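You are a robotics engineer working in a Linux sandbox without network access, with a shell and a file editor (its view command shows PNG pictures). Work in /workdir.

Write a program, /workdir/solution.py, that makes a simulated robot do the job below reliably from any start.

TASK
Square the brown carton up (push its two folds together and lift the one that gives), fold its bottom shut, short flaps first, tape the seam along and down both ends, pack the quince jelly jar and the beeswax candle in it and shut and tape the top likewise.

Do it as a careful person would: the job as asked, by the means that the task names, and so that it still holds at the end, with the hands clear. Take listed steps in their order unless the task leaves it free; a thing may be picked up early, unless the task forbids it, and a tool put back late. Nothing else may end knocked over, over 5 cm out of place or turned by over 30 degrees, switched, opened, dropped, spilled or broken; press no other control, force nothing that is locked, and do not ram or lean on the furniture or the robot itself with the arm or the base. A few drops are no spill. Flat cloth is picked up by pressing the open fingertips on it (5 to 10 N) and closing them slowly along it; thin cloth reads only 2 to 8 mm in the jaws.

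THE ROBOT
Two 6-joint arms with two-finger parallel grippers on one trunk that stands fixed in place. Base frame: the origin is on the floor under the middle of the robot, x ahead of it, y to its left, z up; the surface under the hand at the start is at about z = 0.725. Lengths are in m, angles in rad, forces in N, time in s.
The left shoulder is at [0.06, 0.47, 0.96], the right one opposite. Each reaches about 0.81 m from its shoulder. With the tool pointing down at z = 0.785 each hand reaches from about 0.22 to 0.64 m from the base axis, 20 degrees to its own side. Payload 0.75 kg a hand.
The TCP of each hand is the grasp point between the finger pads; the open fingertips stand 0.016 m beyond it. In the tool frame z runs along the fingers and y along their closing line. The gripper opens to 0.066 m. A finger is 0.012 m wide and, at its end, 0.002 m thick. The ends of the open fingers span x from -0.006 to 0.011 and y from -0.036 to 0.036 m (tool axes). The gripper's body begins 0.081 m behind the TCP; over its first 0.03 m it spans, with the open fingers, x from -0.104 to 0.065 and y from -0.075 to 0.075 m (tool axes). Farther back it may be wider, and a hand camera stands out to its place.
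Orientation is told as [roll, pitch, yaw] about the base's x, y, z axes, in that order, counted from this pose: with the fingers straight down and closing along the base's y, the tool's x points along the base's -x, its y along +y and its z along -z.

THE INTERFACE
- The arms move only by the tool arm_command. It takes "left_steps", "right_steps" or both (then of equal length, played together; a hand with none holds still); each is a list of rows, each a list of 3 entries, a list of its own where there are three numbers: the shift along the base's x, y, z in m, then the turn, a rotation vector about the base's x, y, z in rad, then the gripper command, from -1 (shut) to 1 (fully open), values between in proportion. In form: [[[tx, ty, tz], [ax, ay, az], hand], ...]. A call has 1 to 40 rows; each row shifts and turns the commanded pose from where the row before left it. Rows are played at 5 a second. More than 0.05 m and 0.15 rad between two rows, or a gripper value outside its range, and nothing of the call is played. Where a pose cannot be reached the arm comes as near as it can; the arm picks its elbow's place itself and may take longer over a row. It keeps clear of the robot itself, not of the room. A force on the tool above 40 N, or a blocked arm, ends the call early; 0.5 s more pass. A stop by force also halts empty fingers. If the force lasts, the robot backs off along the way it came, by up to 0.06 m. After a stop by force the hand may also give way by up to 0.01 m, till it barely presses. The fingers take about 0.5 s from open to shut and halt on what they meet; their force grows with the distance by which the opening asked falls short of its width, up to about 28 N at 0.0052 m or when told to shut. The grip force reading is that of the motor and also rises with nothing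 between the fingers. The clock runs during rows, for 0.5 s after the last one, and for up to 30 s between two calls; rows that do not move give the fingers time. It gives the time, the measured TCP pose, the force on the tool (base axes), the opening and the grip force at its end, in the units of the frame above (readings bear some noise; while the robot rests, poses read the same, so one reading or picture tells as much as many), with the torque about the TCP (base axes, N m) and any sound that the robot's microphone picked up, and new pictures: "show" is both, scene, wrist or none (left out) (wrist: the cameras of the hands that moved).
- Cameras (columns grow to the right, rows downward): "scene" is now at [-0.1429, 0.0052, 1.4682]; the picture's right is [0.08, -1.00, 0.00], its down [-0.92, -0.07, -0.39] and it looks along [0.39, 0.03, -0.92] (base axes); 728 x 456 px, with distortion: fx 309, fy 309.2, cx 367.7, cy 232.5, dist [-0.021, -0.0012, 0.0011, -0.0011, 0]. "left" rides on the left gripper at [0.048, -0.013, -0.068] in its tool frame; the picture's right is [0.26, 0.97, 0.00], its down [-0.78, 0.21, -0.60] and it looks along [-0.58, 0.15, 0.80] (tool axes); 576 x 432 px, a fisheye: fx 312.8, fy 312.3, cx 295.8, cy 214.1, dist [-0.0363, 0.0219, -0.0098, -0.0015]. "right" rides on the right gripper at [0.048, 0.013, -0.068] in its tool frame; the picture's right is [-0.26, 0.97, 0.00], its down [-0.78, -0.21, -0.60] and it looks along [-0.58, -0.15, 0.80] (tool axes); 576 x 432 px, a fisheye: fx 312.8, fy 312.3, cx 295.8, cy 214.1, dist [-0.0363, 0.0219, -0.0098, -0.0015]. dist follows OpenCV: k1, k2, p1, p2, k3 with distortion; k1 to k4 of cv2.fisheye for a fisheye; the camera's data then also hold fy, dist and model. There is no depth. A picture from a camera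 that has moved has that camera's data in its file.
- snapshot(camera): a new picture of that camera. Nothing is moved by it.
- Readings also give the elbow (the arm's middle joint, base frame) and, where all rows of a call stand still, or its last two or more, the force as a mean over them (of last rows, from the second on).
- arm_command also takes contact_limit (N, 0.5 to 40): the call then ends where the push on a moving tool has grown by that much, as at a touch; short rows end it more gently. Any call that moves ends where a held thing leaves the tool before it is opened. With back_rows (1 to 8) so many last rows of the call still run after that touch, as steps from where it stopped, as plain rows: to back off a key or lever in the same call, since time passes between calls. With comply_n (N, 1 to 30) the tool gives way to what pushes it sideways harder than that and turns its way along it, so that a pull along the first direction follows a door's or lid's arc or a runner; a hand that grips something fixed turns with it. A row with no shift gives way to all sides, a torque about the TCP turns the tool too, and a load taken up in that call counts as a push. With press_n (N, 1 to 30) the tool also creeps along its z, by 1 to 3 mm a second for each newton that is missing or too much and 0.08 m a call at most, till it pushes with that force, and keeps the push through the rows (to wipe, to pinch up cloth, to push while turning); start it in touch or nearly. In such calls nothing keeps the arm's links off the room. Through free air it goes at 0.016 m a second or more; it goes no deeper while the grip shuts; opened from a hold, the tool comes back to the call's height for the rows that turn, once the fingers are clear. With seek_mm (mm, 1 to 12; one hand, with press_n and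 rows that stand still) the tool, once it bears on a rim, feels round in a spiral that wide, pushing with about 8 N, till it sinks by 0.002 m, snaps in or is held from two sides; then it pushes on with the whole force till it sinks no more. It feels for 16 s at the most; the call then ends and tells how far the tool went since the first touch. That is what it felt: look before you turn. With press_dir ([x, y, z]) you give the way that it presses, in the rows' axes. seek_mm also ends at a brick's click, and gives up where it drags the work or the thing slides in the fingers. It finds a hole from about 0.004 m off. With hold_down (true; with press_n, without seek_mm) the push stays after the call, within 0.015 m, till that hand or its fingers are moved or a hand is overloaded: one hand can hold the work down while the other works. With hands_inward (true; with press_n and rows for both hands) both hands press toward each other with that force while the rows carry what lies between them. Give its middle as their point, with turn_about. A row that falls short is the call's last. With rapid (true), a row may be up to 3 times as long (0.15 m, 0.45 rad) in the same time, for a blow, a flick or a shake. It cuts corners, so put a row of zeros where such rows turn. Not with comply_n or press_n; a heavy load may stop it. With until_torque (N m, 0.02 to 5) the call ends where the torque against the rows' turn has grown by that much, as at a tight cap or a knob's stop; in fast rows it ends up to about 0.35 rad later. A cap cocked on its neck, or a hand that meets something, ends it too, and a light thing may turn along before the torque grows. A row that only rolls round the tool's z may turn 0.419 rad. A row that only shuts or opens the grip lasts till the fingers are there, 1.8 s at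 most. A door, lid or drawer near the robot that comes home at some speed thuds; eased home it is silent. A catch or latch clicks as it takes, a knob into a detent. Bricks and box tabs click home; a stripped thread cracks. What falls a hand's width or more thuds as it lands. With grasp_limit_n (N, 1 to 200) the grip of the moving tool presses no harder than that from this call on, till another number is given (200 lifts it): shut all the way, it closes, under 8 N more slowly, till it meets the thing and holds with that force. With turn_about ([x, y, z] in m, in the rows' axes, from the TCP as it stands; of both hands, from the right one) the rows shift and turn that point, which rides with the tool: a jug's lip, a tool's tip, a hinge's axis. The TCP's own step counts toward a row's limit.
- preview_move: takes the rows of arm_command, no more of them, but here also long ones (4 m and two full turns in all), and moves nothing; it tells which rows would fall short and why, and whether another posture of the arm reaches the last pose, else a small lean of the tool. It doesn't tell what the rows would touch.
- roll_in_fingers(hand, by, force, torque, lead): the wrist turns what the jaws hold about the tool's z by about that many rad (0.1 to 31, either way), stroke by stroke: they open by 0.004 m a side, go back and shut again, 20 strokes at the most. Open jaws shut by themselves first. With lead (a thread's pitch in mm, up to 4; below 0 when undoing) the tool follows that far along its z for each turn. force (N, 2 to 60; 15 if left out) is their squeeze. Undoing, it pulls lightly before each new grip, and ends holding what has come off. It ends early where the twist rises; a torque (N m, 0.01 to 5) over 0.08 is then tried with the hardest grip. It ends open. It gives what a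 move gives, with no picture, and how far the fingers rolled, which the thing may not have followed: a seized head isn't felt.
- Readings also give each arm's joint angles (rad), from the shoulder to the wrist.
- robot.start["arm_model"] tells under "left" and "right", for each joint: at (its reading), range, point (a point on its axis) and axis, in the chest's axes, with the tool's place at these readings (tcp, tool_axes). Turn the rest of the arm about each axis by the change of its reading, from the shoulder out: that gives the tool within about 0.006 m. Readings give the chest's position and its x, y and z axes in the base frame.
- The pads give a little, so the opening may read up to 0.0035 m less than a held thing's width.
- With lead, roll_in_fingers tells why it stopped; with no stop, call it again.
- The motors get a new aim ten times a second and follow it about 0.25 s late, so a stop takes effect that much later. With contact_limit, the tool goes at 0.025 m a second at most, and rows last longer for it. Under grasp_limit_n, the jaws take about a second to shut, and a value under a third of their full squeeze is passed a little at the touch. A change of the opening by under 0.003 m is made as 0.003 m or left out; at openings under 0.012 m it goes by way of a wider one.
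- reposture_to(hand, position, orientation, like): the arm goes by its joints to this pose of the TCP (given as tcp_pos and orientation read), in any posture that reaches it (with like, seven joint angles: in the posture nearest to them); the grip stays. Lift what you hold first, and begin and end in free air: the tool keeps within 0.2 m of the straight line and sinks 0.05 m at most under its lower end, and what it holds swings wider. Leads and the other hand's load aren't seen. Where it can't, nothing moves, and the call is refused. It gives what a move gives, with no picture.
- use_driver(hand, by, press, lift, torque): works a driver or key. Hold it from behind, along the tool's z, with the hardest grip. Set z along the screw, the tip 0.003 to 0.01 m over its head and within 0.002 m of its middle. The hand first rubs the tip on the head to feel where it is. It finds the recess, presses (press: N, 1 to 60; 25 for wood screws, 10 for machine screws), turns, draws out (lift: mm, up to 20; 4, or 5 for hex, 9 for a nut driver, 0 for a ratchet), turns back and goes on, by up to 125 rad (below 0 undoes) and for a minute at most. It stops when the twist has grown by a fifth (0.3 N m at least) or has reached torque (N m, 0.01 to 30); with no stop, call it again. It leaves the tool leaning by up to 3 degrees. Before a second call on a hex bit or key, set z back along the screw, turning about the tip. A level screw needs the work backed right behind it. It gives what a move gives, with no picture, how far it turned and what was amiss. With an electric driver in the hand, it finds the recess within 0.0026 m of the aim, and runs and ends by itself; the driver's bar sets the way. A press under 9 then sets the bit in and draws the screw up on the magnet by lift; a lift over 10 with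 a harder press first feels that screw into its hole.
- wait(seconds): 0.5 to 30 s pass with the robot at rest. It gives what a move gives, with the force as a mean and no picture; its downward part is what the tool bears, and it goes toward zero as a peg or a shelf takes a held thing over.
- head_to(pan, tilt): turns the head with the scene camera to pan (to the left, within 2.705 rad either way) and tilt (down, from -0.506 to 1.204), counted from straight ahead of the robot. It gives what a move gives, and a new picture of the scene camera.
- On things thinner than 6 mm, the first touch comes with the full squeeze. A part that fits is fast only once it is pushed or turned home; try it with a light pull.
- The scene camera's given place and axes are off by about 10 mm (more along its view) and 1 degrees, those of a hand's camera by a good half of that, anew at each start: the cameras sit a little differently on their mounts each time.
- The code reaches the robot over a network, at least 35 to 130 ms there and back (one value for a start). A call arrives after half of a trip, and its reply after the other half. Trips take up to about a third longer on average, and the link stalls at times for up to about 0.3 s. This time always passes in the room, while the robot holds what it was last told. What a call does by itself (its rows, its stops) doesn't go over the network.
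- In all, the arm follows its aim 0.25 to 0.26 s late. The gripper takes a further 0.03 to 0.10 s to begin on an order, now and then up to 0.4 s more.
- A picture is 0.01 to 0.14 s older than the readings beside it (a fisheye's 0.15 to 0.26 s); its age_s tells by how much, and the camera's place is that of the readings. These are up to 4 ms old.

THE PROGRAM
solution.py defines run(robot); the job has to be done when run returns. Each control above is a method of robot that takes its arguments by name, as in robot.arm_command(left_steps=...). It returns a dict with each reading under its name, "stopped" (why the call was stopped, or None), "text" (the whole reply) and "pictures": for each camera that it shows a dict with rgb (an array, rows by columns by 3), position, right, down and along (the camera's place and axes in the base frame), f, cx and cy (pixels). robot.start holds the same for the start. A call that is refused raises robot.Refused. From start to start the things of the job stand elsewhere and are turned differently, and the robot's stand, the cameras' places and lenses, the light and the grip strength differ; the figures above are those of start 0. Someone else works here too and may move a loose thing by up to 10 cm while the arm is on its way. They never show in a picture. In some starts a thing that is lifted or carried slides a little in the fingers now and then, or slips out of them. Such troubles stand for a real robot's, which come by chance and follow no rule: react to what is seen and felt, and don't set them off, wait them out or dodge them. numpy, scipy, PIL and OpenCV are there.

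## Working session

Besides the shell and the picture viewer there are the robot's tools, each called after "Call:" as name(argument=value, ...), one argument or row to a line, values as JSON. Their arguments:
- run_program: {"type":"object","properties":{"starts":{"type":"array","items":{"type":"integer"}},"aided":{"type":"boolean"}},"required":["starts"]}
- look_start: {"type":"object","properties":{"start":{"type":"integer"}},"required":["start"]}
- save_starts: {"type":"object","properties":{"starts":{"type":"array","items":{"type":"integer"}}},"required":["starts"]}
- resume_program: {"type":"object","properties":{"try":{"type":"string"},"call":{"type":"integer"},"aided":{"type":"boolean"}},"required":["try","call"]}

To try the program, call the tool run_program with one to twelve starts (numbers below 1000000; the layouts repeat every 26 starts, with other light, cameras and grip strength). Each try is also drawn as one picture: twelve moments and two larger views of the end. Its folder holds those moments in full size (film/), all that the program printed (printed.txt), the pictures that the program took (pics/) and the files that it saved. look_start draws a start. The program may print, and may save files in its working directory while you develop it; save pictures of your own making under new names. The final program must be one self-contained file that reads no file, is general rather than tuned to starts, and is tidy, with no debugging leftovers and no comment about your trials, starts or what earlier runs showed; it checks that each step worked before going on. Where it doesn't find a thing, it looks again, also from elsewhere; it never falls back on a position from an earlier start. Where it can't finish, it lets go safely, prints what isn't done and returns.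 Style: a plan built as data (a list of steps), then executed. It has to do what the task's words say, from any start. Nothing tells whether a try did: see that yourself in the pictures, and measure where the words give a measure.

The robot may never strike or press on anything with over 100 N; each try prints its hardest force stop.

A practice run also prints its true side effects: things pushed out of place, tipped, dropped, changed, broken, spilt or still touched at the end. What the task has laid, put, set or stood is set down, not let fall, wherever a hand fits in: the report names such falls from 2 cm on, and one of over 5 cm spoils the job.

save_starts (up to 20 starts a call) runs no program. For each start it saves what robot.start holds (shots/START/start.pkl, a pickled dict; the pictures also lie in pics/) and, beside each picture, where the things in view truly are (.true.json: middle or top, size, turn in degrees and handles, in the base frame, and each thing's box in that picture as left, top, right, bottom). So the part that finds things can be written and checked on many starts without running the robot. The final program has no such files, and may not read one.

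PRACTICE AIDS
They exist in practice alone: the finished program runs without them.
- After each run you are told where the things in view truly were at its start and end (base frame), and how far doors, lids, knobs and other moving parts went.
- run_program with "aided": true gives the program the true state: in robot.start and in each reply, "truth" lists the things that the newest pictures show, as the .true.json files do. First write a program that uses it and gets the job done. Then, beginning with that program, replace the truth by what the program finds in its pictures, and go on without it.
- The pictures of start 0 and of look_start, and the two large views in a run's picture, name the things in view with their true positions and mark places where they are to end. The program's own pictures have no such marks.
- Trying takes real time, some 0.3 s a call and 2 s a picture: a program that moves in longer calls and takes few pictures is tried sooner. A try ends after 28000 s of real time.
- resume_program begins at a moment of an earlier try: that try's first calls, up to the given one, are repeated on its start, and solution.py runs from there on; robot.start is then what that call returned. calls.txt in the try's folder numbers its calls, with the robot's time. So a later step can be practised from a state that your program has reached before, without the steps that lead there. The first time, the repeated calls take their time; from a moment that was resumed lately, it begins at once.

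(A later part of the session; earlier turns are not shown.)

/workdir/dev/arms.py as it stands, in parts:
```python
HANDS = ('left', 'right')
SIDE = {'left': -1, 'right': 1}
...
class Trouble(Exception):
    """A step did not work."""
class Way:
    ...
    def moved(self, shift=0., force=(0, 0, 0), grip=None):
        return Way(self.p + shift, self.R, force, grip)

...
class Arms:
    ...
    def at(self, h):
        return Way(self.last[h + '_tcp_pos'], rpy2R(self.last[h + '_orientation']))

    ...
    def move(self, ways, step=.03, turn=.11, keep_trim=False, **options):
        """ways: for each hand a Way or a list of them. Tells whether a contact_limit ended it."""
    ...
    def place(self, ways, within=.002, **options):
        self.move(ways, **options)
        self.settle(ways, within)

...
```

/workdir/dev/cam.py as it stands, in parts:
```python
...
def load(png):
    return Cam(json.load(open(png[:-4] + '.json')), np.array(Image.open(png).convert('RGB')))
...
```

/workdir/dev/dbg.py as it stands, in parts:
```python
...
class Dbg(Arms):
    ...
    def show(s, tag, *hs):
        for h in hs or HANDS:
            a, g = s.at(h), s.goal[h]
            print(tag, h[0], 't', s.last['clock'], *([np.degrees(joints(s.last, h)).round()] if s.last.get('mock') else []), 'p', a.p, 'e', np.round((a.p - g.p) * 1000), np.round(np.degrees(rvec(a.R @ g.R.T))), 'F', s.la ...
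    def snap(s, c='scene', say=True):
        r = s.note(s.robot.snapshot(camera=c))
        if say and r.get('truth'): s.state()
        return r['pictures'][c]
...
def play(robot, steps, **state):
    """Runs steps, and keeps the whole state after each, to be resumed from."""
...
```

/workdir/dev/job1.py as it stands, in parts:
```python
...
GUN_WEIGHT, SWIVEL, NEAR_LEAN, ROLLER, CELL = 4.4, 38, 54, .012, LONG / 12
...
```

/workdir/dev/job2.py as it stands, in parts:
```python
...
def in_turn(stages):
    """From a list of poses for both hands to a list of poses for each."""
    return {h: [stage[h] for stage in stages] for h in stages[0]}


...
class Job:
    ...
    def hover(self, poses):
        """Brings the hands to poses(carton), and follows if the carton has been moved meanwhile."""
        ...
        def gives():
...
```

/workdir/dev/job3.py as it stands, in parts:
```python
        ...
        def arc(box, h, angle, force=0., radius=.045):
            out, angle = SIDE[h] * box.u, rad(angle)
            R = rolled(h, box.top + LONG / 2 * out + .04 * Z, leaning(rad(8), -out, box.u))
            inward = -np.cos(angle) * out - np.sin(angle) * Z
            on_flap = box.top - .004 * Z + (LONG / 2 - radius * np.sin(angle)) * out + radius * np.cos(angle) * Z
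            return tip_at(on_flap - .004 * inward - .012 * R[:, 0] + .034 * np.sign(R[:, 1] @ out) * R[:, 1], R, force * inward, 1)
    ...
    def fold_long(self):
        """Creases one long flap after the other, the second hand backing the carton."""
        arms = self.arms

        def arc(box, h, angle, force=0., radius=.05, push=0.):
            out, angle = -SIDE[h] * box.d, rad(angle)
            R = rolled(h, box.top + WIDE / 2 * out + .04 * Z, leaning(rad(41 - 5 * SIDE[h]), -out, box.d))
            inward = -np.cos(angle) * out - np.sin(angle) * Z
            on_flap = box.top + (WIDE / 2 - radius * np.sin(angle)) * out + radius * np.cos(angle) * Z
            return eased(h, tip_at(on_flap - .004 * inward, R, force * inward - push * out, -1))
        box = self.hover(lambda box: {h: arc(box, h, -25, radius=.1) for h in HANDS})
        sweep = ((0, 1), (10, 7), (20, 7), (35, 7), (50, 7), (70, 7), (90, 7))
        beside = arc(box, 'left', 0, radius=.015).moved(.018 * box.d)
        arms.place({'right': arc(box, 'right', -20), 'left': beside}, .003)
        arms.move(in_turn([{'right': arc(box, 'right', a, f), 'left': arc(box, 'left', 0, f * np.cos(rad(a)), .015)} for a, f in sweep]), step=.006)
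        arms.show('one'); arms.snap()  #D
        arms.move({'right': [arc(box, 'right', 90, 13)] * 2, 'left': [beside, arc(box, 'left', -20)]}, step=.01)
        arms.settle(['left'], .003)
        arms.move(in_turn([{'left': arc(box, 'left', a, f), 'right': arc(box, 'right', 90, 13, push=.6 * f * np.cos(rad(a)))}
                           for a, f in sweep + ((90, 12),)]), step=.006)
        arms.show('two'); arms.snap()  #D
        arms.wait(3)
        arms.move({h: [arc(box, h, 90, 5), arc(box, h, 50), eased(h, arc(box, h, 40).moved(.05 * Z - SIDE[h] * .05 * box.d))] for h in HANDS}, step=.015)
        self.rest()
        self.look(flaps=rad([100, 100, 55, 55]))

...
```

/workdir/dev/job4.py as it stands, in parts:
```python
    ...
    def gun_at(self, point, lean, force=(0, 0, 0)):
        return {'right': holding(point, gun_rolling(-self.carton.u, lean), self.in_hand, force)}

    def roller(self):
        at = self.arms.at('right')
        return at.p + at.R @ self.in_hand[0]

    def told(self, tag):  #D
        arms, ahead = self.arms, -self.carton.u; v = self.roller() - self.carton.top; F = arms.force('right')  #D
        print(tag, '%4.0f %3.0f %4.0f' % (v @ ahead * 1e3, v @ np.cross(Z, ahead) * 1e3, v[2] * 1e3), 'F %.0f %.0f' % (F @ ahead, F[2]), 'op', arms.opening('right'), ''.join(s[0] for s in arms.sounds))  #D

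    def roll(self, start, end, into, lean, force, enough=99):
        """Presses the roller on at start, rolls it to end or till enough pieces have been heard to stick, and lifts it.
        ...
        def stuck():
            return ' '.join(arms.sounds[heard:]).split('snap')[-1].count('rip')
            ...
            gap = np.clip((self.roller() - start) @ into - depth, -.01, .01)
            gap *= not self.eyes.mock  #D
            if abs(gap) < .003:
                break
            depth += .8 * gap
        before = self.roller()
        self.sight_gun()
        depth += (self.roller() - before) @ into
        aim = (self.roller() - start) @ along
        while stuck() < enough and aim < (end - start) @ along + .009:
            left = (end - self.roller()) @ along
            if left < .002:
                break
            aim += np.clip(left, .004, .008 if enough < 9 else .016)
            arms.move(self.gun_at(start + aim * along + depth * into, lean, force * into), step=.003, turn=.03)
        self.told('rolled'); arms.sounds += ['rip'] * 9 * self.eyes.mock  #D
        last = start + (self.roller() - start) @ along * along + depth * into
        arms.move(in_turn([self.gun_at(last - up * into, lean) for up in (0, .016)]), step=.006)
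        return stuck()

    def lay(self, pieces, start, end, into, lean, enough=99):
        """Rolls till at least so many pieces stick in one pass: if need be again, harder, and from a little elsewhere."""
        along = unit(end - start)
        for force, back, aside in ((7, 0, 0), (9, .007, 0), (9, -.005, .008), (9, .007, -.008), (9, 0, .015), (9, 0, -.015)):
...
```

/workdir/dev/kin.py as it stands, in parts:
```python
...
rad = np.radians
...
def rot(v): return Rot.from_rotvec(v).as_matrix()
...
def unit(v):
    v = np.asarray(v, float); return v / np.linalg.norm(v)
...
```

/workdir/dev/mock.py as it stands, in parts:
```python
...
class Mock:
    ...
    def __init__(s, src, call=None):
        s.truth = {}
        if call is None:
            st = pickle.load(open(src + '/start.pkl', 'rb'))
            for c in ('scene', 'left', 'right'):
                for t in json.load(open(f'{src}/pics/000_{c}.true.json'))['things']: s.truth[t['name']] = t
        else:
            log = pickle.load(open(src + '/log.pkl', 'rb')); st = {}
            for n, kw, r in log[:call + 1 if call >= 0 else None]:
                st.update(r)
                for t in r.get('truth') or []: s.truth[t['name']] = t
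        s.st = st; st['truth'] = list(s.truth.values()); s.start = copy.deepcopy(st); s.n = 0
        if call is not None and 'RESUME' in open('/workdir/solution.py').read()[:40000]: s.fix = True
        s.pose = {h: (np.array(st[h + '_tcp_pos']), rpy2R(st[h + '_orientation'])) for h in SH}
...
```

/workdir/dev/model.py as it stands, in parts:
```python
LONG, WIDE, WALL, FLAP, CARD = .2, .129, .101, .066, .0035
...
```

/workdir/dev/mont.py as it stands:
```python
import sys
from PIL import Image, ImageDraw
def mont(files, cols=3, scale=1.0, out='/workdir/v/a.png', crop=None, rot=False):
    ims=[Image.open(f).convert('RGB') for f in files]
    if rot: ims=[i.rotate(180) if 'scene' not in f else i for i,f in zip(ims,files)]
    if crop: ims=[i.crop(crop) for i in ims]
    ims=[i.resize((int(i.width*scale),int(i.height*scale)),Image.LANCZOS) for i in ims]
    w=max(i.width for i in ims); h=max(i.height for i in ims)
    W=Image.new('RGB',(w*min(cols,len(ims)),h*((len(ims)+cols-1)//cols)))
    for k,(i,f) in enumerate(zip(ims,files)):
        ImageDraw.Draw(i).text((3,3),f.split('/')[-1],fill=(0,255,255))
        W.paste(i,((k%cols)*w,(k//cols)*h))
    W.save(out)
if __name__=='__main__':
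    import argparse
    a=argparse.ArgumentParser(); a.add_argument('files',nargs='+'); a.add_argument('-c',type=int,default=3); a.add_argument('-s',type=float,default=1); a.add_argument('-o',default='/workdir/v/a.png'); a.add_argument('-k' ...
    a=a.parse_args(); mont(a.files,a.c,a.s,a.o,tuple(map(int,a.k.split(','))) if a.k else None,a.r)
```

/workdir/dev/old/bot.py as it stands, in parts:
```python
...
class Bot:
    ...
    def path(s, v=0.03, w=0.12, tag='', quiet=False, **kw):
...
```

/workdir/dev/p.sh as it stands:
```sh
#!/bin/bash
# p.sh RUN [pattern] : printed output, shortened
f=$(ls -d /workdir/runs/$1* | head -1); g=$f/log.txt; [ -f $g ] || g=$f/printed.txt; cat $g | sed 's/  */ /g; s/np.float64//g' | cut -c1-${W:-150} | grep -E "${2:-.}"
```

Call:
resume_program(
  try="078_start15",
  call=150,
  aided=true,
)

```text
start 15: the program ran to its end; ended at 250 s after 35 calls; force stops 0; side effects: none; picture: runs/079_start15/film.png
truly, at the start (base frame, m): brown carton middle [0.408, 0.034, 0.727], turned -114.0 degrees; quince jelly jar middle [0.443, 0.326, 0.763], turned -83.0 degrees; brown carton inside top [0.367, 0.052, 0.793], turned -114.0 degrees; beeswax candle middle [0.354, 0.314, 0.76], turned 7.0 degrees; gift tray middle [0.399, 0.32, 0.732], turned -83.0 degrees; brown carton left bottom flap middle [0.349, 0.099, 0.733], turned to 0.0 degrees (shut 90.0, open 0.0); brown carton back bottom flap middle [0.278, -0.051, 0.735], turned to 0.0 degrees (shut 90.0, open 0.0); brown carton back wall middle [0.355, -0.085, 0.735], turned to 178.0 degrees (shut 90.0, open 0.0); brown carton front bottom flap middle [0.331, 0.068, 0.727], turned to 0.0 degrees (shut 90.0, open 0.0); brown carton left wall middle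 [0.422, 0.066, 0.733], turned to 2.0 degrees (shut 90.0, open 0.0); brown carton back top flap middle [0.432, -0.119, 0.735], turned to 0.0 degrees (shut 90.0, open 0.0); brown carton left top flap middle [0.495, 0.033, 0.733], turned to 0.0 degrees (shut 90.0, open 0.0); brown carton front top flap middle [0.484, 0.0, 0.727], turned to 0.0 degrees (shut 90.0, open 0.0)
truly, at the end (base frame, m): brown carton middle [0.321, -0.137, 0.841], turned -37.0 degrees; quince jelly jar middle [0.443, 0.326, 0.763], turned -83.0 degrees; beeswax candle middle [0.354, 0.314, 0.76], turned 7.0 degrees; green tape gun middle [0.352, -0.321, 0.754], turned -24.0 degrees; gift tray middle [0.399, 0.32, 0.732], turned -83.0 degrees; brown carton front bottom flap middle [0.337, -0.116, 0.912], turned to 53.4 degrees (shut 90.0, open 0.0); brown carton right bottom flap middle [0.421, -0.127, 0.881], turned to 103.3 degrees (shut 90.0, open 0.0); brown carton right wall middle [0.445, -0.148, 0.841], turned to 87.1 degrees (shut 90.0, open 0.0); brown carton front top flap middle [0.322, -0.136, 0.758], turned to 1.5 degrees (shut 90.0, open 0.0); brown carton right top flap middle [0.445, -0.148, 0.762], turned to 0.0 degrees (shut 90.0, open 0.0); brown carton back bottom flap middle [0.405, -0.038, 0.925], turned to 5.9 degrees (shut 90.0, open 0.0); brown carton left bottom flap middle [0.308, -0.045, 0.881], turned to 103.4 degrees (shut 90.0, open 0.0); brown carton back wall middle [0.407, -0.035, 0.841], turned to 92.9 degrees (shut 90.0, open 0.0); brown carton left wall middle [0.284, -0.024, 0.841], turned to 87.1 degrees (shut 90.0, open 0.0); brown carton back top flap middle [0.408, -0.034, 0.758], turned to -1.5 degrees (shut 90.0, open 0.0)
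truly, parts that move: brown carton left bottom flap turns from 90 (shut) to 0 (open) degrees: 0 at the start, -0.3 to 172 on the way, 103.4 at the end; brown carton back bottom flap turns from 90 (shut) to 0 (open) degrees: 0 at the start, 0 to 18 on the way, 5.9 at the end; brown carton back wall turns from 90 (shut) to 0 (open) degrees: 178 at the start, 45 to 178 on the way, 92.9 at the end; brown carton front bottom flap turns from 90 (shut) to 0 (open) degrees: 0 at the start, 0 to 90.8 on the way, 53.4 at the end; brown carton left wall turns from 90 (shut) to 0 (open) degrees: 2 at the start, 2 to 135 on the way, 87.1 at the end; brown carton back top flap turns from 90 (shut) to 0 (open) degrees: 0 at the start, -1.5 to 3.8 on the way, -1.5 at the end; brown carton left top flap turns from 90 (shut) to 0 (open) degrees: 0 at the start, 0 to 0.2 on the way, 0.2 at the end; brown carton front top flap turns from 90 (shut) to 0 (open) degrees: 0 at the start, -0.9 to 4.2 on the way, 1.5 at the end
```

```bash
cd /workdir/dev; ./p.sh 079 | cut -c1-130; ls ../runs/079*/pics | grep png | tr '\n' ' '
```

```text
==== STEP fold_long t 211.4
 TRUE wall 87 b[114 114 1 0] t[0 0 1 1] ton [0.355, -0.102, 0.841] y-36.0 t90
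 carton inverted [ 0.397 -0.051 0.841] yaw -36.1 angle 86.8 [114. 114. 1. 0.]
one l t 224.1 p [0.448 0.013 0.915] e [ 1. 1. -3.] [0. 1. 1.] F [4.9, -2.1, -0.5] op 0.0
one r t 224.1 p [ 0.379 -0.071 0.902] e [-3. -2. -7.] [-1. 0. -0.] F [-3.5, -2.1, 10.2] op 0.0
 TRUE wall 87 b[103 103 91 1] t[0 ? 0 3] ton [0.353, -0.1, 0.841] y-38.0 t90
sw 0 [0.004 0.07 0.046] [ 5. -1.3 -0.4]
 TRUE wall 87 b[103 103 91 2] t[0 ? -1 4] ton [0.353, -0.1, 0.841] y-38.0 t90
sw 10 [0.004 0.062 0.052] [1.6 8. 0.9]
 TRUE wall 87 b[103 103 91 12] t[0 ? -1 4] ton [0.353, -0.099, 0.841] y-38.0 t90
 TRUE wall 87 b[103 103 91 12] t[0 ? -1 4] ton [0.353, -0.099, 0.841] y-38.0 t90
sw 20 [0.004 0.06 0.051] [3. 8.6 2. ]
 TRUE wall 87 b[103 103 91 14] t[0 ? -1 4] ton [0.353, -0.099, 0.841] y-38.0 t90
sw 35 [0.007 0.061 0.04 ] [ 2.7 11.4 3.6]
 TRUE wall 87 b[103 103 91 18] t[0 ? -0 3] ton [0.353, -0.1, 0.841] y-38.0 t90
 TRUE wall 87 b[103 103 91 18] t[0 ? -0 3] ton [0.353, -0.1, 0.841] y-38.0 t90
sw 50 [0.011 0.063 0.033] [ 3.5 10.9 3.7]
 TRUE wall 87 b[103 103 91 18] t[0 ? -0 3] ton [0.353, -0.1, 0.841] y-38.0 t90
sw 70 [0.013 0.066 0.017] [ 9. 10.5 6.8]
 TRUE wall 87 b[103 103 91 10] t[0 ? 3 0] ton [0.351, -0.103, 0.841] y-38.0 t90
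sw 90 [0.015 0.067 0.01 ] [ 0.4 17.4 14.4]
 TRUE wall 87 b[103 103 91 6] t[0 ? 3 0] ton [0.351, -0.103, 0.841] y-38.0 t90
sw 90 [0.015 0.067 0.01 ] [ 1.7 16.2 20.1]
 TRUE wall 87 b[104 103 91 6] t[0 ? 3 0] ton [0.351, -0.103, 0.841] y-38.0 t90
two l t 237.2 p [0.453 0.004 0.913] e [41. 34. 6.] [ 0. -1. 5.] F [1.7, 16.2, 20.1] op 0.0
two r t 237.2 p [ 0.38 -0.071 0.901] e [-2. -2. -8.] [-1. 0. -0.] F [-6.7, -7.7, 22.2] op 0.0
 TRUE wall 87 b[104 103 91 6] t[0 ? 3 0] ton [0.351, -0.103, 0.841] y-38.0 t90
 TRUE wall 87 b[103 103 53 6] t[? 0 2 -1] ton [0.321, -0.137, 0.841] y-37.0 t90
 carton inverted [ 0.364 -0.087 0.841] yaw -37.7 angle 87.1 [103. 103. 53. 6.]
182_scene.png 188_scene.png 192_scene.png 194_scene.png 195_left.png 197_scene.png 199_scene.png 200_left.png 202_scene.png 204_scene.png 206_scene.png 208_scene.png 209_scene.png 214_scene.png 
```

```bash
cd /workdir/dev; python3 - <<'E'
s=open('job3.py').read()
a=s.index("        box = self.hover(lambda box: {h: arc(box, h, -25, radius=.1) for h in HANDS})"); b=s.index("        arms.show('two')")
s=s[:a]+'''
        def crease(h, backing):
            """Follows the flap round, pushing the harder the less it gives."""
            angle, force = 0., 5.
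            arms.move({h: arc(box, h, 0, 1), **backing(1)}, step=.006)
            for _ in range(16):
                arms.move({h: arc(box, h, angle + 14, force), **backing(force * np.cos(rad(angle)))}, step=.006)
                tip = arms.at(h).tip - box.top
                reached = np.degrees(np.arctan2(WIDE / 2 + .004 + SIDE[h] * tip @ box.d, tip[2]))
                print('crease', h, round(reached), round(np.hypot(WIDE / 2 + SIDE[h] * tip @ box.d, tip[2]), 3), force)  #D
                force = min(force + 2.5, 15) if reached < angle + 8 else max(force - 1, 6)
                angle = max(angle, reached)
                if angle > 60:
                    return arms.move(in_turn([{h: arc(box, h, a, f), **backing(0)} for a, f in ((80, 7), (90, 8), (90, 13))]), step=.006)
            raise Trouble('a long flap would not fold')
        box = self.hover(lambda box: {h: arc(box, h, -25, radius=.1) for h in HANDS})
        beside = arc(box, 'left', 0, radius=.015).moved(.018 * box.d)
        arms.place({'right': arc(box, 'right', -20), 'left': beside}, .003)
        crease('right', lambda force: {'left': arc(box, 'left', 0, force, .015)})
        arms.show('one'); arms.snap()  #D
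        arms.place({'left': [beside, arc(box, 'left', -20)]}, .003, step=.01)
        crease('left', lambda force: {'right': arc(box, 'right', 90, 13, push=.7 * force)})
'''+s[b:]
open('job3.py','w').write(s)
s=open('job4.py').read()
a=s.index("        aim = (self.roller() - start) @ along\n"); b=s.index("        self.told('rolled')")
s=s[:a]+'''        aim = (self.roller() - start) @ along
        count, due = stuck(), aim + (CELL + .002 if stuck() else .6 * CELL)
        while count < enough and aim < (end - start) @ along + .009:
            left = (end - self.roller()) @ along
            if left < .002:
                break
            if (self.roller() - start) @ along > due and force < 12:
                force += 2
                print('harder', force)  #D
            else:
                aim += np.clip(left, .004, .008)
            arms.move(self.gun_at(start + aim * along + depth * into, lean, force * into), step=.003, turn=.03)
            if stuck() != count:
                count, due = stuck(), (self.roller() - start) @ along + CELL + .002
'''+s[b:]
open('job4.py','w').write(s)
E
cat > r1.py <<'E'
def run(robot):
    play(robot, ['fold_long', 'hold_shut', 'take_gun', 'tape_far_end', 'tape_seam', 'tape_near_end', 'return_gun'])
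E
./mk.sh ord.py model.py truth.py job1.py job2.py job3.py job4.py job5.py r1.py
```

```text
(no output)
```

Call:
resume_program(
  try="078_start15",
  call=150,
  aided=true,
)

```text
start 15: the program ran to its end; ended at 298 s after 52 calls; force stops 0; side effects: gift carton back bottom is still touched; gift carton front bottom is still touched; picture: runs/080_start15/film.png
truly, at the start (base frame, m): brown carton middle [0.408, 0.034, 0.727], turned -114.0 degrees; quince jelly jar middle [0.443, 0.326, 0.763], turned -83.0 degrees; brown carton inside top [0.367, 0.052, 0.793], turned -114.0 degrees; beeswax candle middle [0.354, 0.314, 0.76], turned 7.0 degrees; gift tray middle [0.399, 0.32, 0.732], turned -83.0 degrees; brown carton left bottom flap middle [0.349, 0.099, 0.733], turned to 0.0 degrees (shut 90.0, open 0.0); brown carton back bottom flap middle [0.278, -0.051, 0.735], turned to 0.0 degrees (shut 90.0, open 0.0); brown carton back wall middle [0.355, -0.085, 0.735], turned to 178.0 degrees (shut 90.0, open 0.0); brown carton front bottom flap middle [0.331, 0.068, 0.727], turned to 0.0 degrees (shut 90.0, open 0.0); brown carton left wall middle [0.422, 0.066, 0.733], turned to 2.0 degrees (shut 90.0, open 0.0); brown carton back top flap middle [0.432, -0.119, 0.735], turned to 0.0 degrees (shut 90.0, open 0.0); brown carton left top flap middle [0.495, 0.033, 0.733], turned to 0.0 degrees (shut 90.0, open 0.0); brown carton front top flap middle [0.484, 0.0, 0.727], turned to 0.0 degrees (shut 90.0, open 0.0)
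truly, at the end (base frame, m): brown carton middle [0.355, -0.099, 0.841], turned -38.0 degrees; quince jelly jar middle [0.443, 0.326, 0.763], turned -83.0 degrees; beeswax candle middle [0.354, 0.314, 0.76], turned 7.0 degrees; brown carton left bottom flap middle [0.342, -0.006, 0.88], turned to 104.3 degrees (shut 90.0, open 0.0); brown carton front bottom flap middle [0.375, -0.072, 0.893], turned to 88.1 degrees (shut 90.0, open 0.0); brown carton left wall middle [0.318, 0.015, 0.841], turned to 86.9 degrees (shut 90.0, open 0.0); brown carton back bottom flap middle [0.421, -0.023, 0.896], turned to 83.2 degrees (shut 90.0, open 0.0); brown carton back wall middle [0.442, 0.003, 0.841], turned to 93.1 degrees (shut 90.0, open 0.0); brown carton right bottom flap middle [0.454, -0.089, 0.881], turned to 103.3 degrees (shut 90.0, open 0.0); brown carton left top flap middle [0.318, 0.014, 0.762], turned to 0.2 degrees (shut 90.0, open 0.0); brown carton front top flap middle [0.355, -0.099, 0.758], turned to 0.2 degrees (shut 90.0, open 0.0); brown carton back top flap middle [0.441, 0.002, 0.758], turned to 2.2 degrees (shut 90.0, open 0.0); brown carton right wall middle [0.479, -0.11, 0.841], turned to 86.9 degrees (shut 90.0, open 0.0); green tape gun middle [0.408, -0.323, 0.754], turned -75.0 degrees; brown carton right top flap middle [0.478, -0.11, 0.762], turned to 0.0 degrees (shut 90.0, open 0.0); gift tray middle [0.399, 0.32, 0.732], turned -83.0 degrees
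truly, parts that move: brown carton left bottom flap turns from 90 (shut) to 0 (open) degrees: 0 at the start, 0 to 114.2 on the way, 104.3 at the end; brown carton back bottom flap turns from 90 (shut) to 0 (open) degrees: 0 at the start, 0 to 90.8 on the way, 83.2 at the end; brown carton back wall turns from 90 (shut) to 0 (open) degrees: 178 at the start, 92.6 to 178 on the way, 93.1 at the end; brown carton front bottom flap turns from 90 (shut) to 0 (open) degrees: 0 at the start, 0 to 90.8 on the way, 88.1 at the end; brown carton left wall turns from 90 (shut) to 0 (open) degrees: 2 at the start, 2 to 87.4 on the way, 86.9 at the end; brown carton back top flap turns from 90 (shut) to 0 (open) degrees: 0 at the start, -0.3 to 3.9 on the way, 2.2 at the end; brown carton left top flap turns from 90 (shut) to 0 (open) degrees: 0 at the start, 0 to 0.2 on the way, 0.2 at the end; brown carton front top flap turns from 90 (shut) to 0 (open) degrees: 0 at the start, -1.5 to 2.7 on the way, 0.2 at the end
EXC Trouble('stopped in row 15 (right hand): the held thing left the tool; the commanded pose is now the measured one') at play:308 take_gun:794 move:182
```

```bash
cd /workdir/dev; ./p.sh 080 'STEP|^crease|^press|^rolled [ 0-9-]|whole|gun seen|harder|EXC| carton ' | sed 's/==== STEP //; s/ op 0.0[0-9]*//; s/ gun seen True off//; s/crease //' | tr '\n' '|' | cut -c1-3000
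```

```text
fold_long t 211.4| carton inverted [ 0.397 -0.051 0.841] yaw -36.1 angle 86.8 [114. 114. 1. 0.]|right 15 0.048 5.0|right 31 0.044 6|right 49 0.043 6|right 68 0.044 6|left 3 0.051 5.0|left 6 0.049 7.5|left 17 0.048 10.0|left 29 0.046 9.0|left 41 0.043 8.0|left 42 0.043 7.0|left 53 0.04 9.5|left 68 0.039 8.5| carton inverted [ 0.397 -0.051 0.841] yaw -38.1 angle 87.4 [103. 103. 53. 52.]|hold_shut t 254.2| carton inverted [ 0.397 -0.051 0.841] yaw -38.1 angle 87.4 [103. 103. 53. 52.]| carton inverted [ 0.397 -0.048 0.842] yaw -37.7 angle 86.9 [106. 103. 91. 86.]|take_gun t 270.8|EXC Trouble('stopped in row 15 (right hand): the held thing left the tool; the commanded pose is now the measured one') at play:308 take_gun:794 move:|
```

```bash
cd /workdir/dev; P=../runs/078_start7/pics; python3 mont.py $P/004_scene.png $P/005_scene.png $P/006_scene.png $P/007_scene.png -c 2 -s 0.95; cat $P/006_scene.json | tr -d ' \n'; echo; cat $P/004_scene.json | tr -d ' \n'
```

```text
{"position":[-0.1257,-0.0001,1.484],"right":[-0.0005,-1.0,0.0],"down":[-0.8143,0.0004,-0.5804],"along":[0.5804,-0.0003,-0.8143],"f":299.8,"cx":367.7,"cy":232.5,"fy":300.0,"dist":[-0.021,-0.0012,0.0011,-0.0011,0],"model":"radial","age_s":0.135}
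{"position":[-0.1563,-0.0347,1.4662],"right":[-0.5646,-0.8254,0.0],"down":[-0.769,0.526,-0.3632],"along":[0.2998,-0.2051,-0.9317],"f":299.8,"cx":367.7,"cy":232.5,"fy":300.0,"dist":[-0.021,-0.0012,0.0011,-0.0011,0],"model":"radial","age_s":0.139}
```

View /workdir/v/a.png

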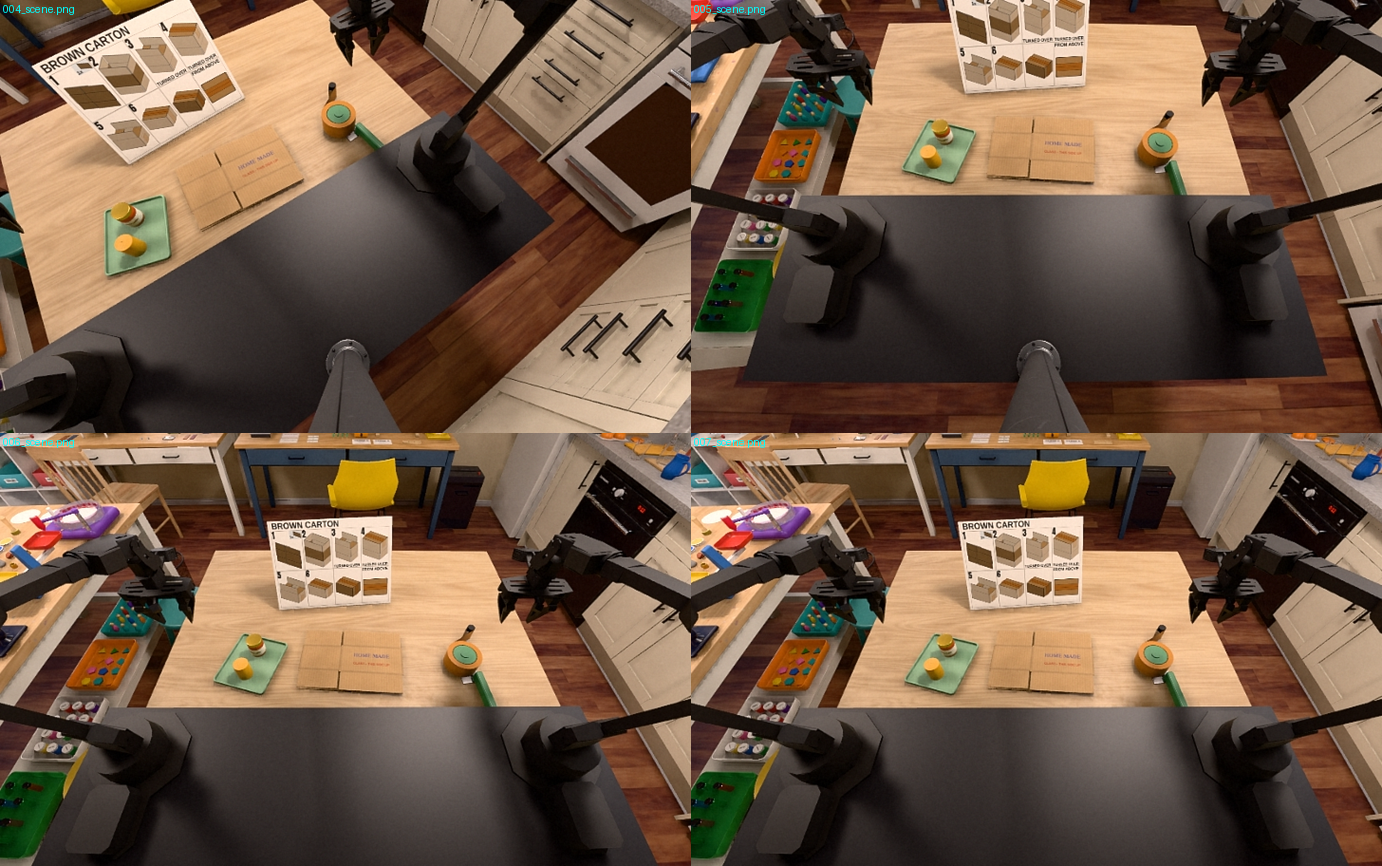

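```bash
cd /workdir/dev; cat > data.py <<'E'
"""Pictures of a run, with their step, truth and the hands' readings."""
import pickle, glob, os, numpy as np, json
from PIL import Image
def pics(run, cam='scene'):
    d = glob.glob('/workdir/runs/' + run + '*')[0]
    L = pickle.load(open(d + '/log.pkl', 'rb')); S = pickle.load(open(d + '/states.pkl', 'rb'))
    ends = sorted((t, v['after']) for t, v in S.items() if 'after' in v)
    cache = d + f'/sums_{cam}.pkl'
    if not os.path.exists(cache): pickle.dump({int(np.asarray(Image.open(f).convert('RGB'), np.int64).sum()): f for f in glob.glob(d + f'/pics/*_{cam}.png')}, open(cache, 'wb'))
    sums = pickle.load(open(cache, 'rb')); out = []; last = None
    for i, (n, kw, r) in enumerate(L):
        if 'left_tcp_pos' in r: last = r
        p = r.get('pictures', {}).get(cam)
        if p and p['rgb'] in sums:
            t = last['clock']
            out.append(dict(file=sums[p['rgb']], call=n, kw=kw, t=t, step=next((s for e, s in ends if e >= t), '?'), last=last,
                            truth={x['name'].replace('brown carton ', ''): x for x in r.get('truth') or []}))
    return out
E
python3 - <<'E'
from data import *
from mont import mont
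P=[p for p in pics('078_start7') if p['step'] in ('take_gun','tape_far_end','tape_seam','tape_near_end','return_gun')]
print([(p['file'][-13:-10],p['step'][:7]) for p in P])
n=[p for p in P if p['t']<500]
sel=[n[i] for i in (2,3,4,6,8,10,11,12,14)]
mont([p['file'] for p in sel],3,1.9,crop=(290,70,530,280))
E
```

```text
[('216', 'take_gu'), ('222', 'take_gu'), ('224', 'take_gu'), ('226', 'take_gu'), ('236', 'take_gu'), ('242', 'tape_fa'), ('249', 'tape_fa'), ('258', 'tape_se'), ('262', 'tape_se'), ('273', 'tape_se'), ('279', 'tape_se'), ('290', 'tape_se'), ('297', 'tape_se'), ('309', 'tape_ne'), ('316', 'tape_ne'), ('327', 'tape_ne'), ('332', 'return_'), ('334', 'return_'), ('337', 'return_'), ('495', 'take_gu'), ('501', 'take_gu'), ('503', 'take_gu'), ('505', 'take_gu'), ('514', 'take_gu'), ('521', 'tape_fa'), ('527', 'tape_fa'), ('538', 'tape_se'), ('542', 'tape_se'), ('551', 'tape_se'), ('554', 'tape_se'), ('565', 'tape_se'), ('571', 'tape_se'), ('578', 'tape_se'), ('586', 'tape_se'), ('599', 'tape_ne'), ('605', 'tape_ne'), ('614', 'tape_ne'), ('619', 'return_'), ('621', 'return_'), ('624', 'return_')]
```

View /workdir/v/a.png

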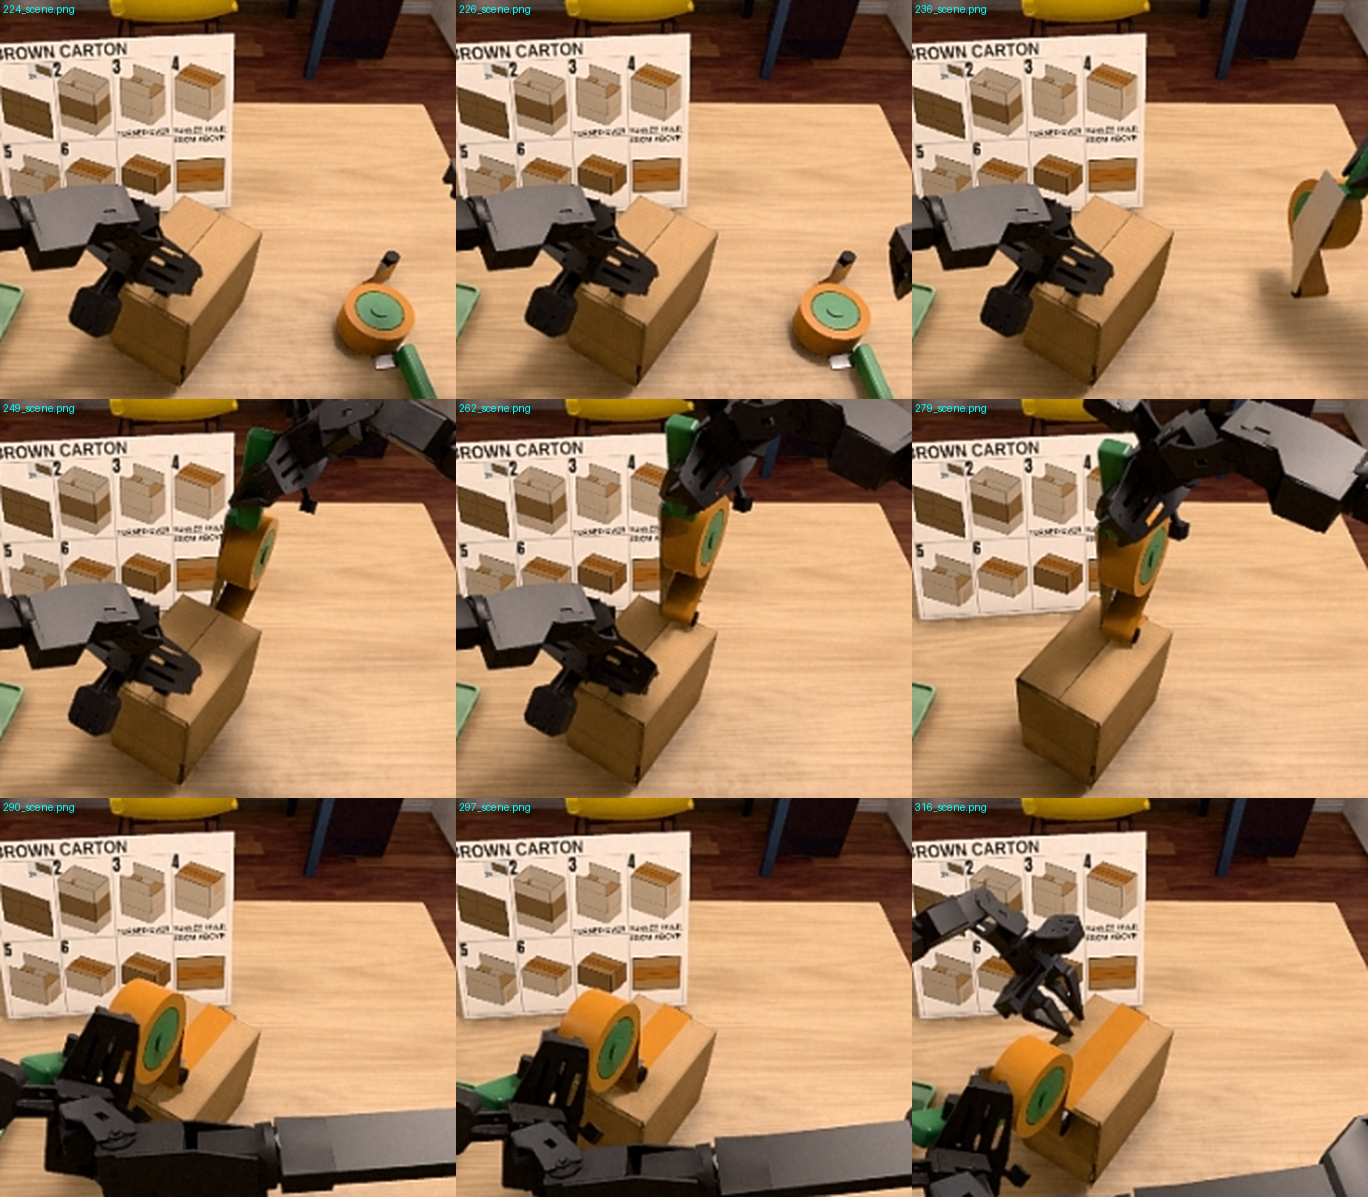

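```bash
cd /workdir/dev; cat > eye1.py <<'E'


BOARD = np.array([-.3, .2, .7, .833])


def blurred(image, sigma):
    return cv2.GaussianBlur(image, (0, 0), sigma)


def pixels(image, uv):
    """The image's values at rows of places between its pixels; nought outside it."""
    uv = uv.astype(np.float32)
    return cv2.remap(image, uv[..., 0], uv[..., 1], cv2.INTER_LINEAR)


class View:
    """A picture of the scene camera. mount: how far the camera is shifted and turned, in its own axes."""

    def __init__(self, picture, mount):
        self.picture, self.rgb = picture, np.asarray(picture['rgb'], np.float32)
        axes = Rot.from_matrix(np.column_stack([picture[k] for k in ('right', 'down', 'along')])).as_matrix()
        self.place, self.axes = picture['position'] + axes @ mount[:3], axes @ rot(mount[3:])
        self.focal, self.centre = np.array([picture['f'], picture['fy']]), np.array([picture['cx'], picture['cy']])

    def project(self, points):
        q = (points - self.place) @ self.axes
        k1, k2, p1, p2, k3 = self.picture['dist']
        x, y = q[..., 0] / q[..., 2], q[..., 1] / q[..., 2]
        r2 = np.minimum(x * x + y * y, 4)
        grow = 1 + r2 * (k1 + r2 * (k2 + r2 * k3)) + 2 * (p1 * y + p2 * x)
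        return np.stack([x * grow + p2 * r2, y * grow + p1 * r2], -1) * self.focal + self.centre

    def on_plane(self, uv, z):
        lens = np.array([[self.focal[0], 0, self.centre[0]], [0, self.focal[1], self.centre[1]], [0, 0, 1]])
        xy = cv2.undistortPoints(np.array(uv, float).reshape(-1, 1, 2), lens, np.array(self.picture['dist'], float))[:, 0]
        rays = np.c_[xy, np.ones(len(xy))] @ self.axes.T
        return self.place + rays * ((z - self.place[2]) / rays[:, 2:])

    def inside(self, uv, margin=2):
        return ((uv > margin) & (uv < np.array(self.rgb.shape[1::-1]) - 1 - margin)).all(-1)

    def across(self, points, tangents):
        """Where points of edges lie in the picture, and the way across the edges there."""
        uv = self.project(points)
        along = self.project(points + .001 * tangents) - uv
        return uv, along[..., ::-1] * [1, -1] / (np.linalg.norm(along, axis=-1, keepdims=True) + 1e-9)


def board_outline():
    back, front, side, top = BOARD
    corners = np.array([[front, side, top], [front, -side, top], [back, -side, top], [back, side, top]])
    sides = list(zip(corners, np.roll(corners, -1, 0)))
    return np.vstack([np.linspace(a, b, 74)[2:-2] for a, b in sides]), np.repeat([unit(b - a) for a, b in sides], 70, 0)


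def board_edges(view, reach):
    """Points of the outline of the robot's black board, where they are seen, and the way across the edge there."""
    points, tangents = board_outline()
    uv, out = view.across(points, tangents)
    offsets = np.arange(-reach, reach + .1, .25)
    ahead = ((points - view.place) @ view.axes[:, 2] > .2) & view.inside(uv, reach + 1)
    points, uv, out = points[ahead], uv[ahead], out[ahead]
    profile = pixels(blurred(view.rgb, .7), uv[:, None] + offsets[:, None] * out[:, None])
    if reach > 5:
        hue = profile / (profile.sum(-1, keepdims=True) + 20)
        hue -= hue.mean(-1, keepdims=True)
        coloured = np.linalg.norm(hue - np.median(hue[:, :8], (0, 1)), axis=-1) > .05
        found, good = offsets[coloured.argmax(1)], coloured.any(1) & ~coloured[:, 0]
    else:
        energy = (np.diff(profile, axis=1) ** 2).sum(-1) ** 2
        found, good = energy @ (offsets[1:] - .125) / (energy.sum(1) + 1e-9), energy.max(1) > 6 * energy[:, [0, -1]].max(1) + 4
    return points[good], (uv + found[:, None] * out)[good], out[good]


def camera_mount(pictures):
    """How the scene camera truly sits, from the outline of the robot's own board."""
    mount = np.zeros(6)
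    for reach in (28, 10, 3, 3):
        seen = [board_edges(View(picture, mount), reach) for picture in pictures]

        def misses(mount):
            off = [((View(picture, mount).project(points) - uv) * out).sum(1) for picture, (points, uv, out) in zip(pictures, seen)]
            return np.r_[np.concatenate(off) / (reach / 10), mount / [.02, .02, .03, .04, .04, .04]]
        mount = least_squares(misses, mount, loss='cauchy' if reach < 20 else 'soft_l1', x_scale=.01).x
    return mount
E
cat > vh.py <<'E'
import numpy as np, cv2, json, glob, pickle, time, sys
from PIL import Image
from scipy.optimize import least_squares
from scipy.spatial import cKDTree
np.set_printoptions(precision=3, suppress=True, linewidth=200)
import os
for _f in ['kin.py', 'arms.py', 'model.py', 'job1.py'] + sorted(glob.glob('/workdir/dev/eye[0-9].py')): exec(compile(open(os.path.join('/workdir/dev', _f)).read(), _f, 'exec'))
from data import pics
def load(f):
    d = json.load(open(f[:-4] + '.json')); d['rgb'] = np.array(Image.open(f).convert('RGB')); return d
def shot(n):
    f = f'/workdir/shots/{n}/pics/000_scene.png'; T = json.load(open(f[:-4] + '.true.json')); T = T if isinstance(T, list) else T['things']
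    return load(f), {x['name'].replace('brown carton ', ''): x for x in T}
E
python3 - <<'E'
from vh import *
# board dims by averaging, with the given cameras
rows=[]
for n in range(26):
    p,T=shot(n); v=View(p,np.zeros(6)); pts,uv,out=board_edges(v,40); P=v.on_plane(uv,.833)
    rows.append([np.median(P[np.isclose(pts[:,0],BOARD[0]),0]),np.median(P[np.isclose(pts[:,0],BOARD[1]),0]),np.median(P[np.isclose(pts[:,1],BOARD[2]),1]),np.median(P[np.isclose(pts[:,1],-BOARD[2]),1])])
rows=np.array(rows); print(np.nanmedian(rows,0),np.nanstd(rows,0)); print(rows[:4])
E
```

```text
[-0.242  0.182  0.613 -0.632] [0.003 0.011 0.017 0.   ]
[[  nan 0.205 0.638   nan]
 [  nan 0.189   nan   nan]
 [  nan 0.165 0.631   nan]
 [  nan 0.184 0.613   nan]]
numpy/_core/fromnumeric.py:3860: RuntimeWarning: Mean of empty slice.
  return _methods._mean(a, axis=axis, dtype=dtype,
numpy/_core/_methods.py:144: RuntimeWarning: invalid value encountered in scalar divide
  ret = ret.dtype.type(ret / rcount)
```

```bash
cd /workdir/dev; sed -i 's/^BOARD = .*/BOARD = np.array([-.245, .185, .625, .833])/' eye1.py; python3 - <<'E' 2>&1 | grep -v Warn
from vh import *
import vh
runs=['074_start2','074_start4','074_start7','074_start12','075_start9','075_start15']
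sets=[[load(p['file']) for p in pics(r) if p['call']=='head_to'] for r in runs]
print([len(s) for s in sets])
for it in range(3):
    ms=[camera_mount(s[:3]) for s in sets]
    seen=[[board_edges(View(p,m),3) for p in s[:3]] for s,m in zip(sets,ms)]
    B0=BOARD.copy()
    def remap(P,B):
        Q=P.copy(); Q[:,0]=B[0]+(P[:,0]-B0[0])/(B0[1]-B0[0])*(B[1]-B[0]); Q[:,1]*=B[2]/B0[2]; Q[:,2]=B[3]; return Q
    def res(x):
        o=[]
        for i,(s,sn) in enumerate(zip(sets,seen)):
            m=x[4+6*i:10+6*i]
            o+=[((View(p,m).project(remap(P,x[:4]))-uv)*out).sum(1)/.3 for p,(P,uv,out) in zip(s,sn)]+[m/[.005,.005,.01,.012,.012,.012]*.5]
        return np.concatenate(o)
    r=least_squares(res,np.r_[B0,np.concatenate(ms)],loss='cauchy',x_scale=.01); BOARD[:]=r.x[:4]; print(np.round(BOARD,4), np.median(np.abs(r.fun))*.3)
for s,run in zip(sets,runs):
    m=camera_mount(s[:3]); o=[]
    for p in s:
        v=View(p,m); P,uv,out=board_edges(v,3); e=((v.project(P)-uv)*out).sum(1)
        o.append(' '.join('%d:%.2f'%(k.sum(),np.median(e[k])) if k.any() else '-' for k in (np.isclose(P[:,0],BOARD[1]),np.isclose(P[:,1],-BOARD[2]),np.isclose(P[:,0],BOARD[0]),np.isclose(P[:,1],BOARD[2]))))
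    print(run,m[:3]*1e3,np.degrees(m[3:]),'| single',(camera_mount(s[2:3])-m)*1e3); print('    ',' | '.join(o))
E
```

```text
[4, 4, 4, 4, 4, 4]
[-0.239  0.142  0.549  0.892] 0.11867970790821986
[-0.238  0.141  0.548  0.893] 0.13796059891846202
[-0.238  0.141  0.548  0.893] 0.1395202558692638
074_start2 [-0.268 -0.118 -0.557] [ 0.381 -0.304 -0.002] | single [ 2.692 -1.373  0.448 -2.06  -2.523  0.295]
     67:-0.14 - 33:0.10 43:-0.05 | 68:-0.01 60:0.31 34:-0.06 - | 69:0.00 58:-0.03 50:-0.18 54:0.00 | 68:-1.03 42:0.04 - 40:-0.08
074_start4 [1.111 9.3   7.49 ] [ 0.32  -0.785  1.037] | single [ -2.22  -13.467   1.585 -20.847   3.998   0.207]
     58:0.08 - 32:-0.10 57:0.26 | 62:-0.01 60:-0.07 33:0.05 - | 69:0.02 12:0.01 24:0.17 22:-0.00 | 69:-1.04 6:-0.21 - 17:-0.12
074_start7 [ -0.533   2.411 -16.02 ] [0.083 0.522 0.083] | single [-1.395  0.502 -0.162  0.778  1.344  0.228]
     70:0.12 7:0.01 31:-0.04 57:0.06 | 69:-0.09 59:-0.16 36:0.00 5:-1.48 | 69:0.07 58:-0.03 65:0.10 60:0.01 | 69:-1.13 47:-0.34 - 32:-0.20
074_start12 [ 5.893  6.232 -9.778] [-0.07   0.496 -0.351] | single [ 25.565 -13.614  19.242 -18.259 -38.214  -4.872]
     62:0.22 - 29:-0.12 46:0.22 | 61:-0.08 60:-0.20 33:0.02 - | 69:-0.05 39:0.01 59:0.06 20:-0.02 | 68:-1.10 22:-0.15 - 11:-0.41
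075_start9 [-2.093  0.614  9.864] [0.293 0.674 0.802] | single [ 4.612 -1.209  0.283 -1.845 -4.326  0.367]
     63:-0.12 - 32:0.11 53:-0.20 | 61:-0.01 60:0.39 33:-0.18 - | 70:-0.01 38:-0.07 45:-0.28 30:0.00 | 68:-1.09 23:-0.04 - 16:-0.05
075_start15 [-0.597 -2.306  9.584] [ 0.389 -0.782 -0.141] | single [-1.953  0.318 -0.142  0.688  1.774 -0.209]
     65:0.07 - 30:0.04 46:0.02 | 67:-0.07 60:-0.12 33:0.05 - | 67:0.02 59:0.02 66:-0.13 49:0.04 | 67:-1.06 37:-0.40 - 38:-0.20
```

```bash
cd /workdir/dev; cat > t20.py <<'E'
from vh import *
runs=['074_start2','074_start4','074_start7','074_start12','075_start9','075_start15']
sets=[[load(p['file']) for p in pics(r) if p['call']=='head_to'] for r in runs]
for it in range(3):
    ms=[camera_mount(s) for s in sets]
    seen=[[board_edges(View(p,m),3) for p in s] for s,m in zip(sets,ms)]
    B0=BOARD.copy()
    def remap(P,B):
        Q=P.copy(); Q[:,0]=B[0]+(P[:,0]-B0[0])/(B0[1]-B0[0])*(B[1]-B[0]); Q[:,1]*=B[2]/B0[2]; Q[:,2]=B[3]; return Q
    def res(x):
        o=[]
        for i,(s,sn) in enumerate(zip(sets,seen)):
            m=x[4+6*i:10+6*i]
            o+=[((View(p,m).project(remap(P,x[:4]))-uv)*out).sum(1)/.3 for p,(P,uv,out) in zip(s,sn)]+[m/[.005,.005,.01,.012,.012,.012]*.5]
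        return np.concatenate(o)
    r=least_squares(res,np.r_[B0,np.concatenate(ms)],loss='cauchy',x_scale=.01); BOARD[:]=r.x[:4]; print(np.round(BOARD,4), np.median(np.abs(r.fun))*.3)
ims=[]
for s,run in zip(sets,runs):
    m=camera_mount(s); o=[]
    for i,p in enumerate(s):
        v=View(p,m); P,uv,out=board_edges(v,3); e=((v.project(P)-uv)*out).sum(1)
        o.append(' '.join('%d:%.2f'%(k.sum(),np.median(e[k])) if k.any() else '-' for k in (np.isclose(P[:,0],BOARD[1]),np.isclose(P[:,1],-BOARD[2]),np.isclose(P[:,0],BOARD[0]),np.isclose(P[:,1],BOARD[2]))))
        if i==2 and run in ('074_start4','074_start12'):
            im=np.ascontiguousarray(p['rgb'][150:]).copy()
            for q in uv: cv2.circle(im,(int(q[0]+.5),int(q[1]-149.5)),1,(0,255,255),-1)
            ims.append(im)
    print(run,m[:3]*1e3,np.degrees(m[3:]),'| 2',(camera_mount(s[2:4])-m)*1e3); print('    ',' | '.join(o))
Image.fromarray(np.hstack(ims)).save('/workdir/v/a.png')
E
python3 t20.py 2>&1 | grep -v Warn
```

```text
[-0.24   0.163  0.582  0.862] 0.1241452180289651
[-0.241  0.168  0.59   0.852] 0.13516021293510197
[-0.241  0.168  0.591  0.851] 0.1365917154111738
074_start2 [-0.152 -5.472 -0.556] [ 0.354 -0.313 -0.009] | 2 [ 2.66  -1.144  0.472 -1.637 -2.284  0.364]
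     67:-0.17 - 33:0.12 43:-0.03 | 67:-0.02 61:0.31 35:-0.03 - | 69:0.01 57:-0.06 50:-0.17 54:-0.03 | 67:-0.03 41:0.11 - 41:0.01
074_start4 [1.321 5.166 8.115] [ 0.337 -0.793  1.037] | 2 [-2.951 -0.109  0.152 -0.045  2.549 -0.257]
     59:0.05 - 32:-0.05 57:0.24 | 61:-0.03 60:-0.08 33:0.09 - | 69:-0.00 10:-0.01 24:0.23 21:0.00 | 68:0.09 7:-0.05 - 19:-0.02
074_start7 [ -0.623  -1.708 -17.317] [0.13  0.521 0.079] | 2 [-2.07   0.283 -0.128  0.345  1.773 -0.19 ]
     70:0.16 6:0.14 33:-0.10 56:0.05 | 69:-0.06 59:-0.16 35:-0.05 5:-1.40 | 70:0.11 59:0.03 65:0.04 58:0.04 | 70:-0.18 47:-0.10 - 34:-0.04
074_start12 [  6.386   1.956 -10.473] [-0.046  0.494 -0.364] | 2 [-5.096 -0.647  0.375 -0.938  4.546 -0.621]
     62:0.21 - 30:-0.14 44:0.25 | 61:-0.09 60:-0.22 33:0.10 - | 69:-0.03 37:0.01 59:0.06 22:-0.02 | 69:0.04 21:0.03 - 11:-0.11
075_start9 [-2.081 -4.689 10.69 ] [0.267 0.661 0.793] | 2 [ 4.78  -0.683  0.203 -0.95  -4.114  0.584]
     63:-0.15 - 32:0.12 52:-0.18 | 61:0.00 61:0.43 33:-0.13 - | 70:-0.03 38:-0.07 45:-0.22 29:-0.05 | 69:0.03 23:0.07 - 16:0.02
075_start15 [-0.681 -7.023 10.324] [ 0.426 -0.779 -0.133] | 2 [-1.969  0.547 -0.222  0.908  1.665 -0.25 ]
     65:0.12 - 31:0.01 44:0.02 | 67:-0.05 60:-0.12 34:0.05 - | 67:0.03 59:0.07 66:-0.14 50:0.08 | 67:-0.05 39:-0.15 - 38:-0.01
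```

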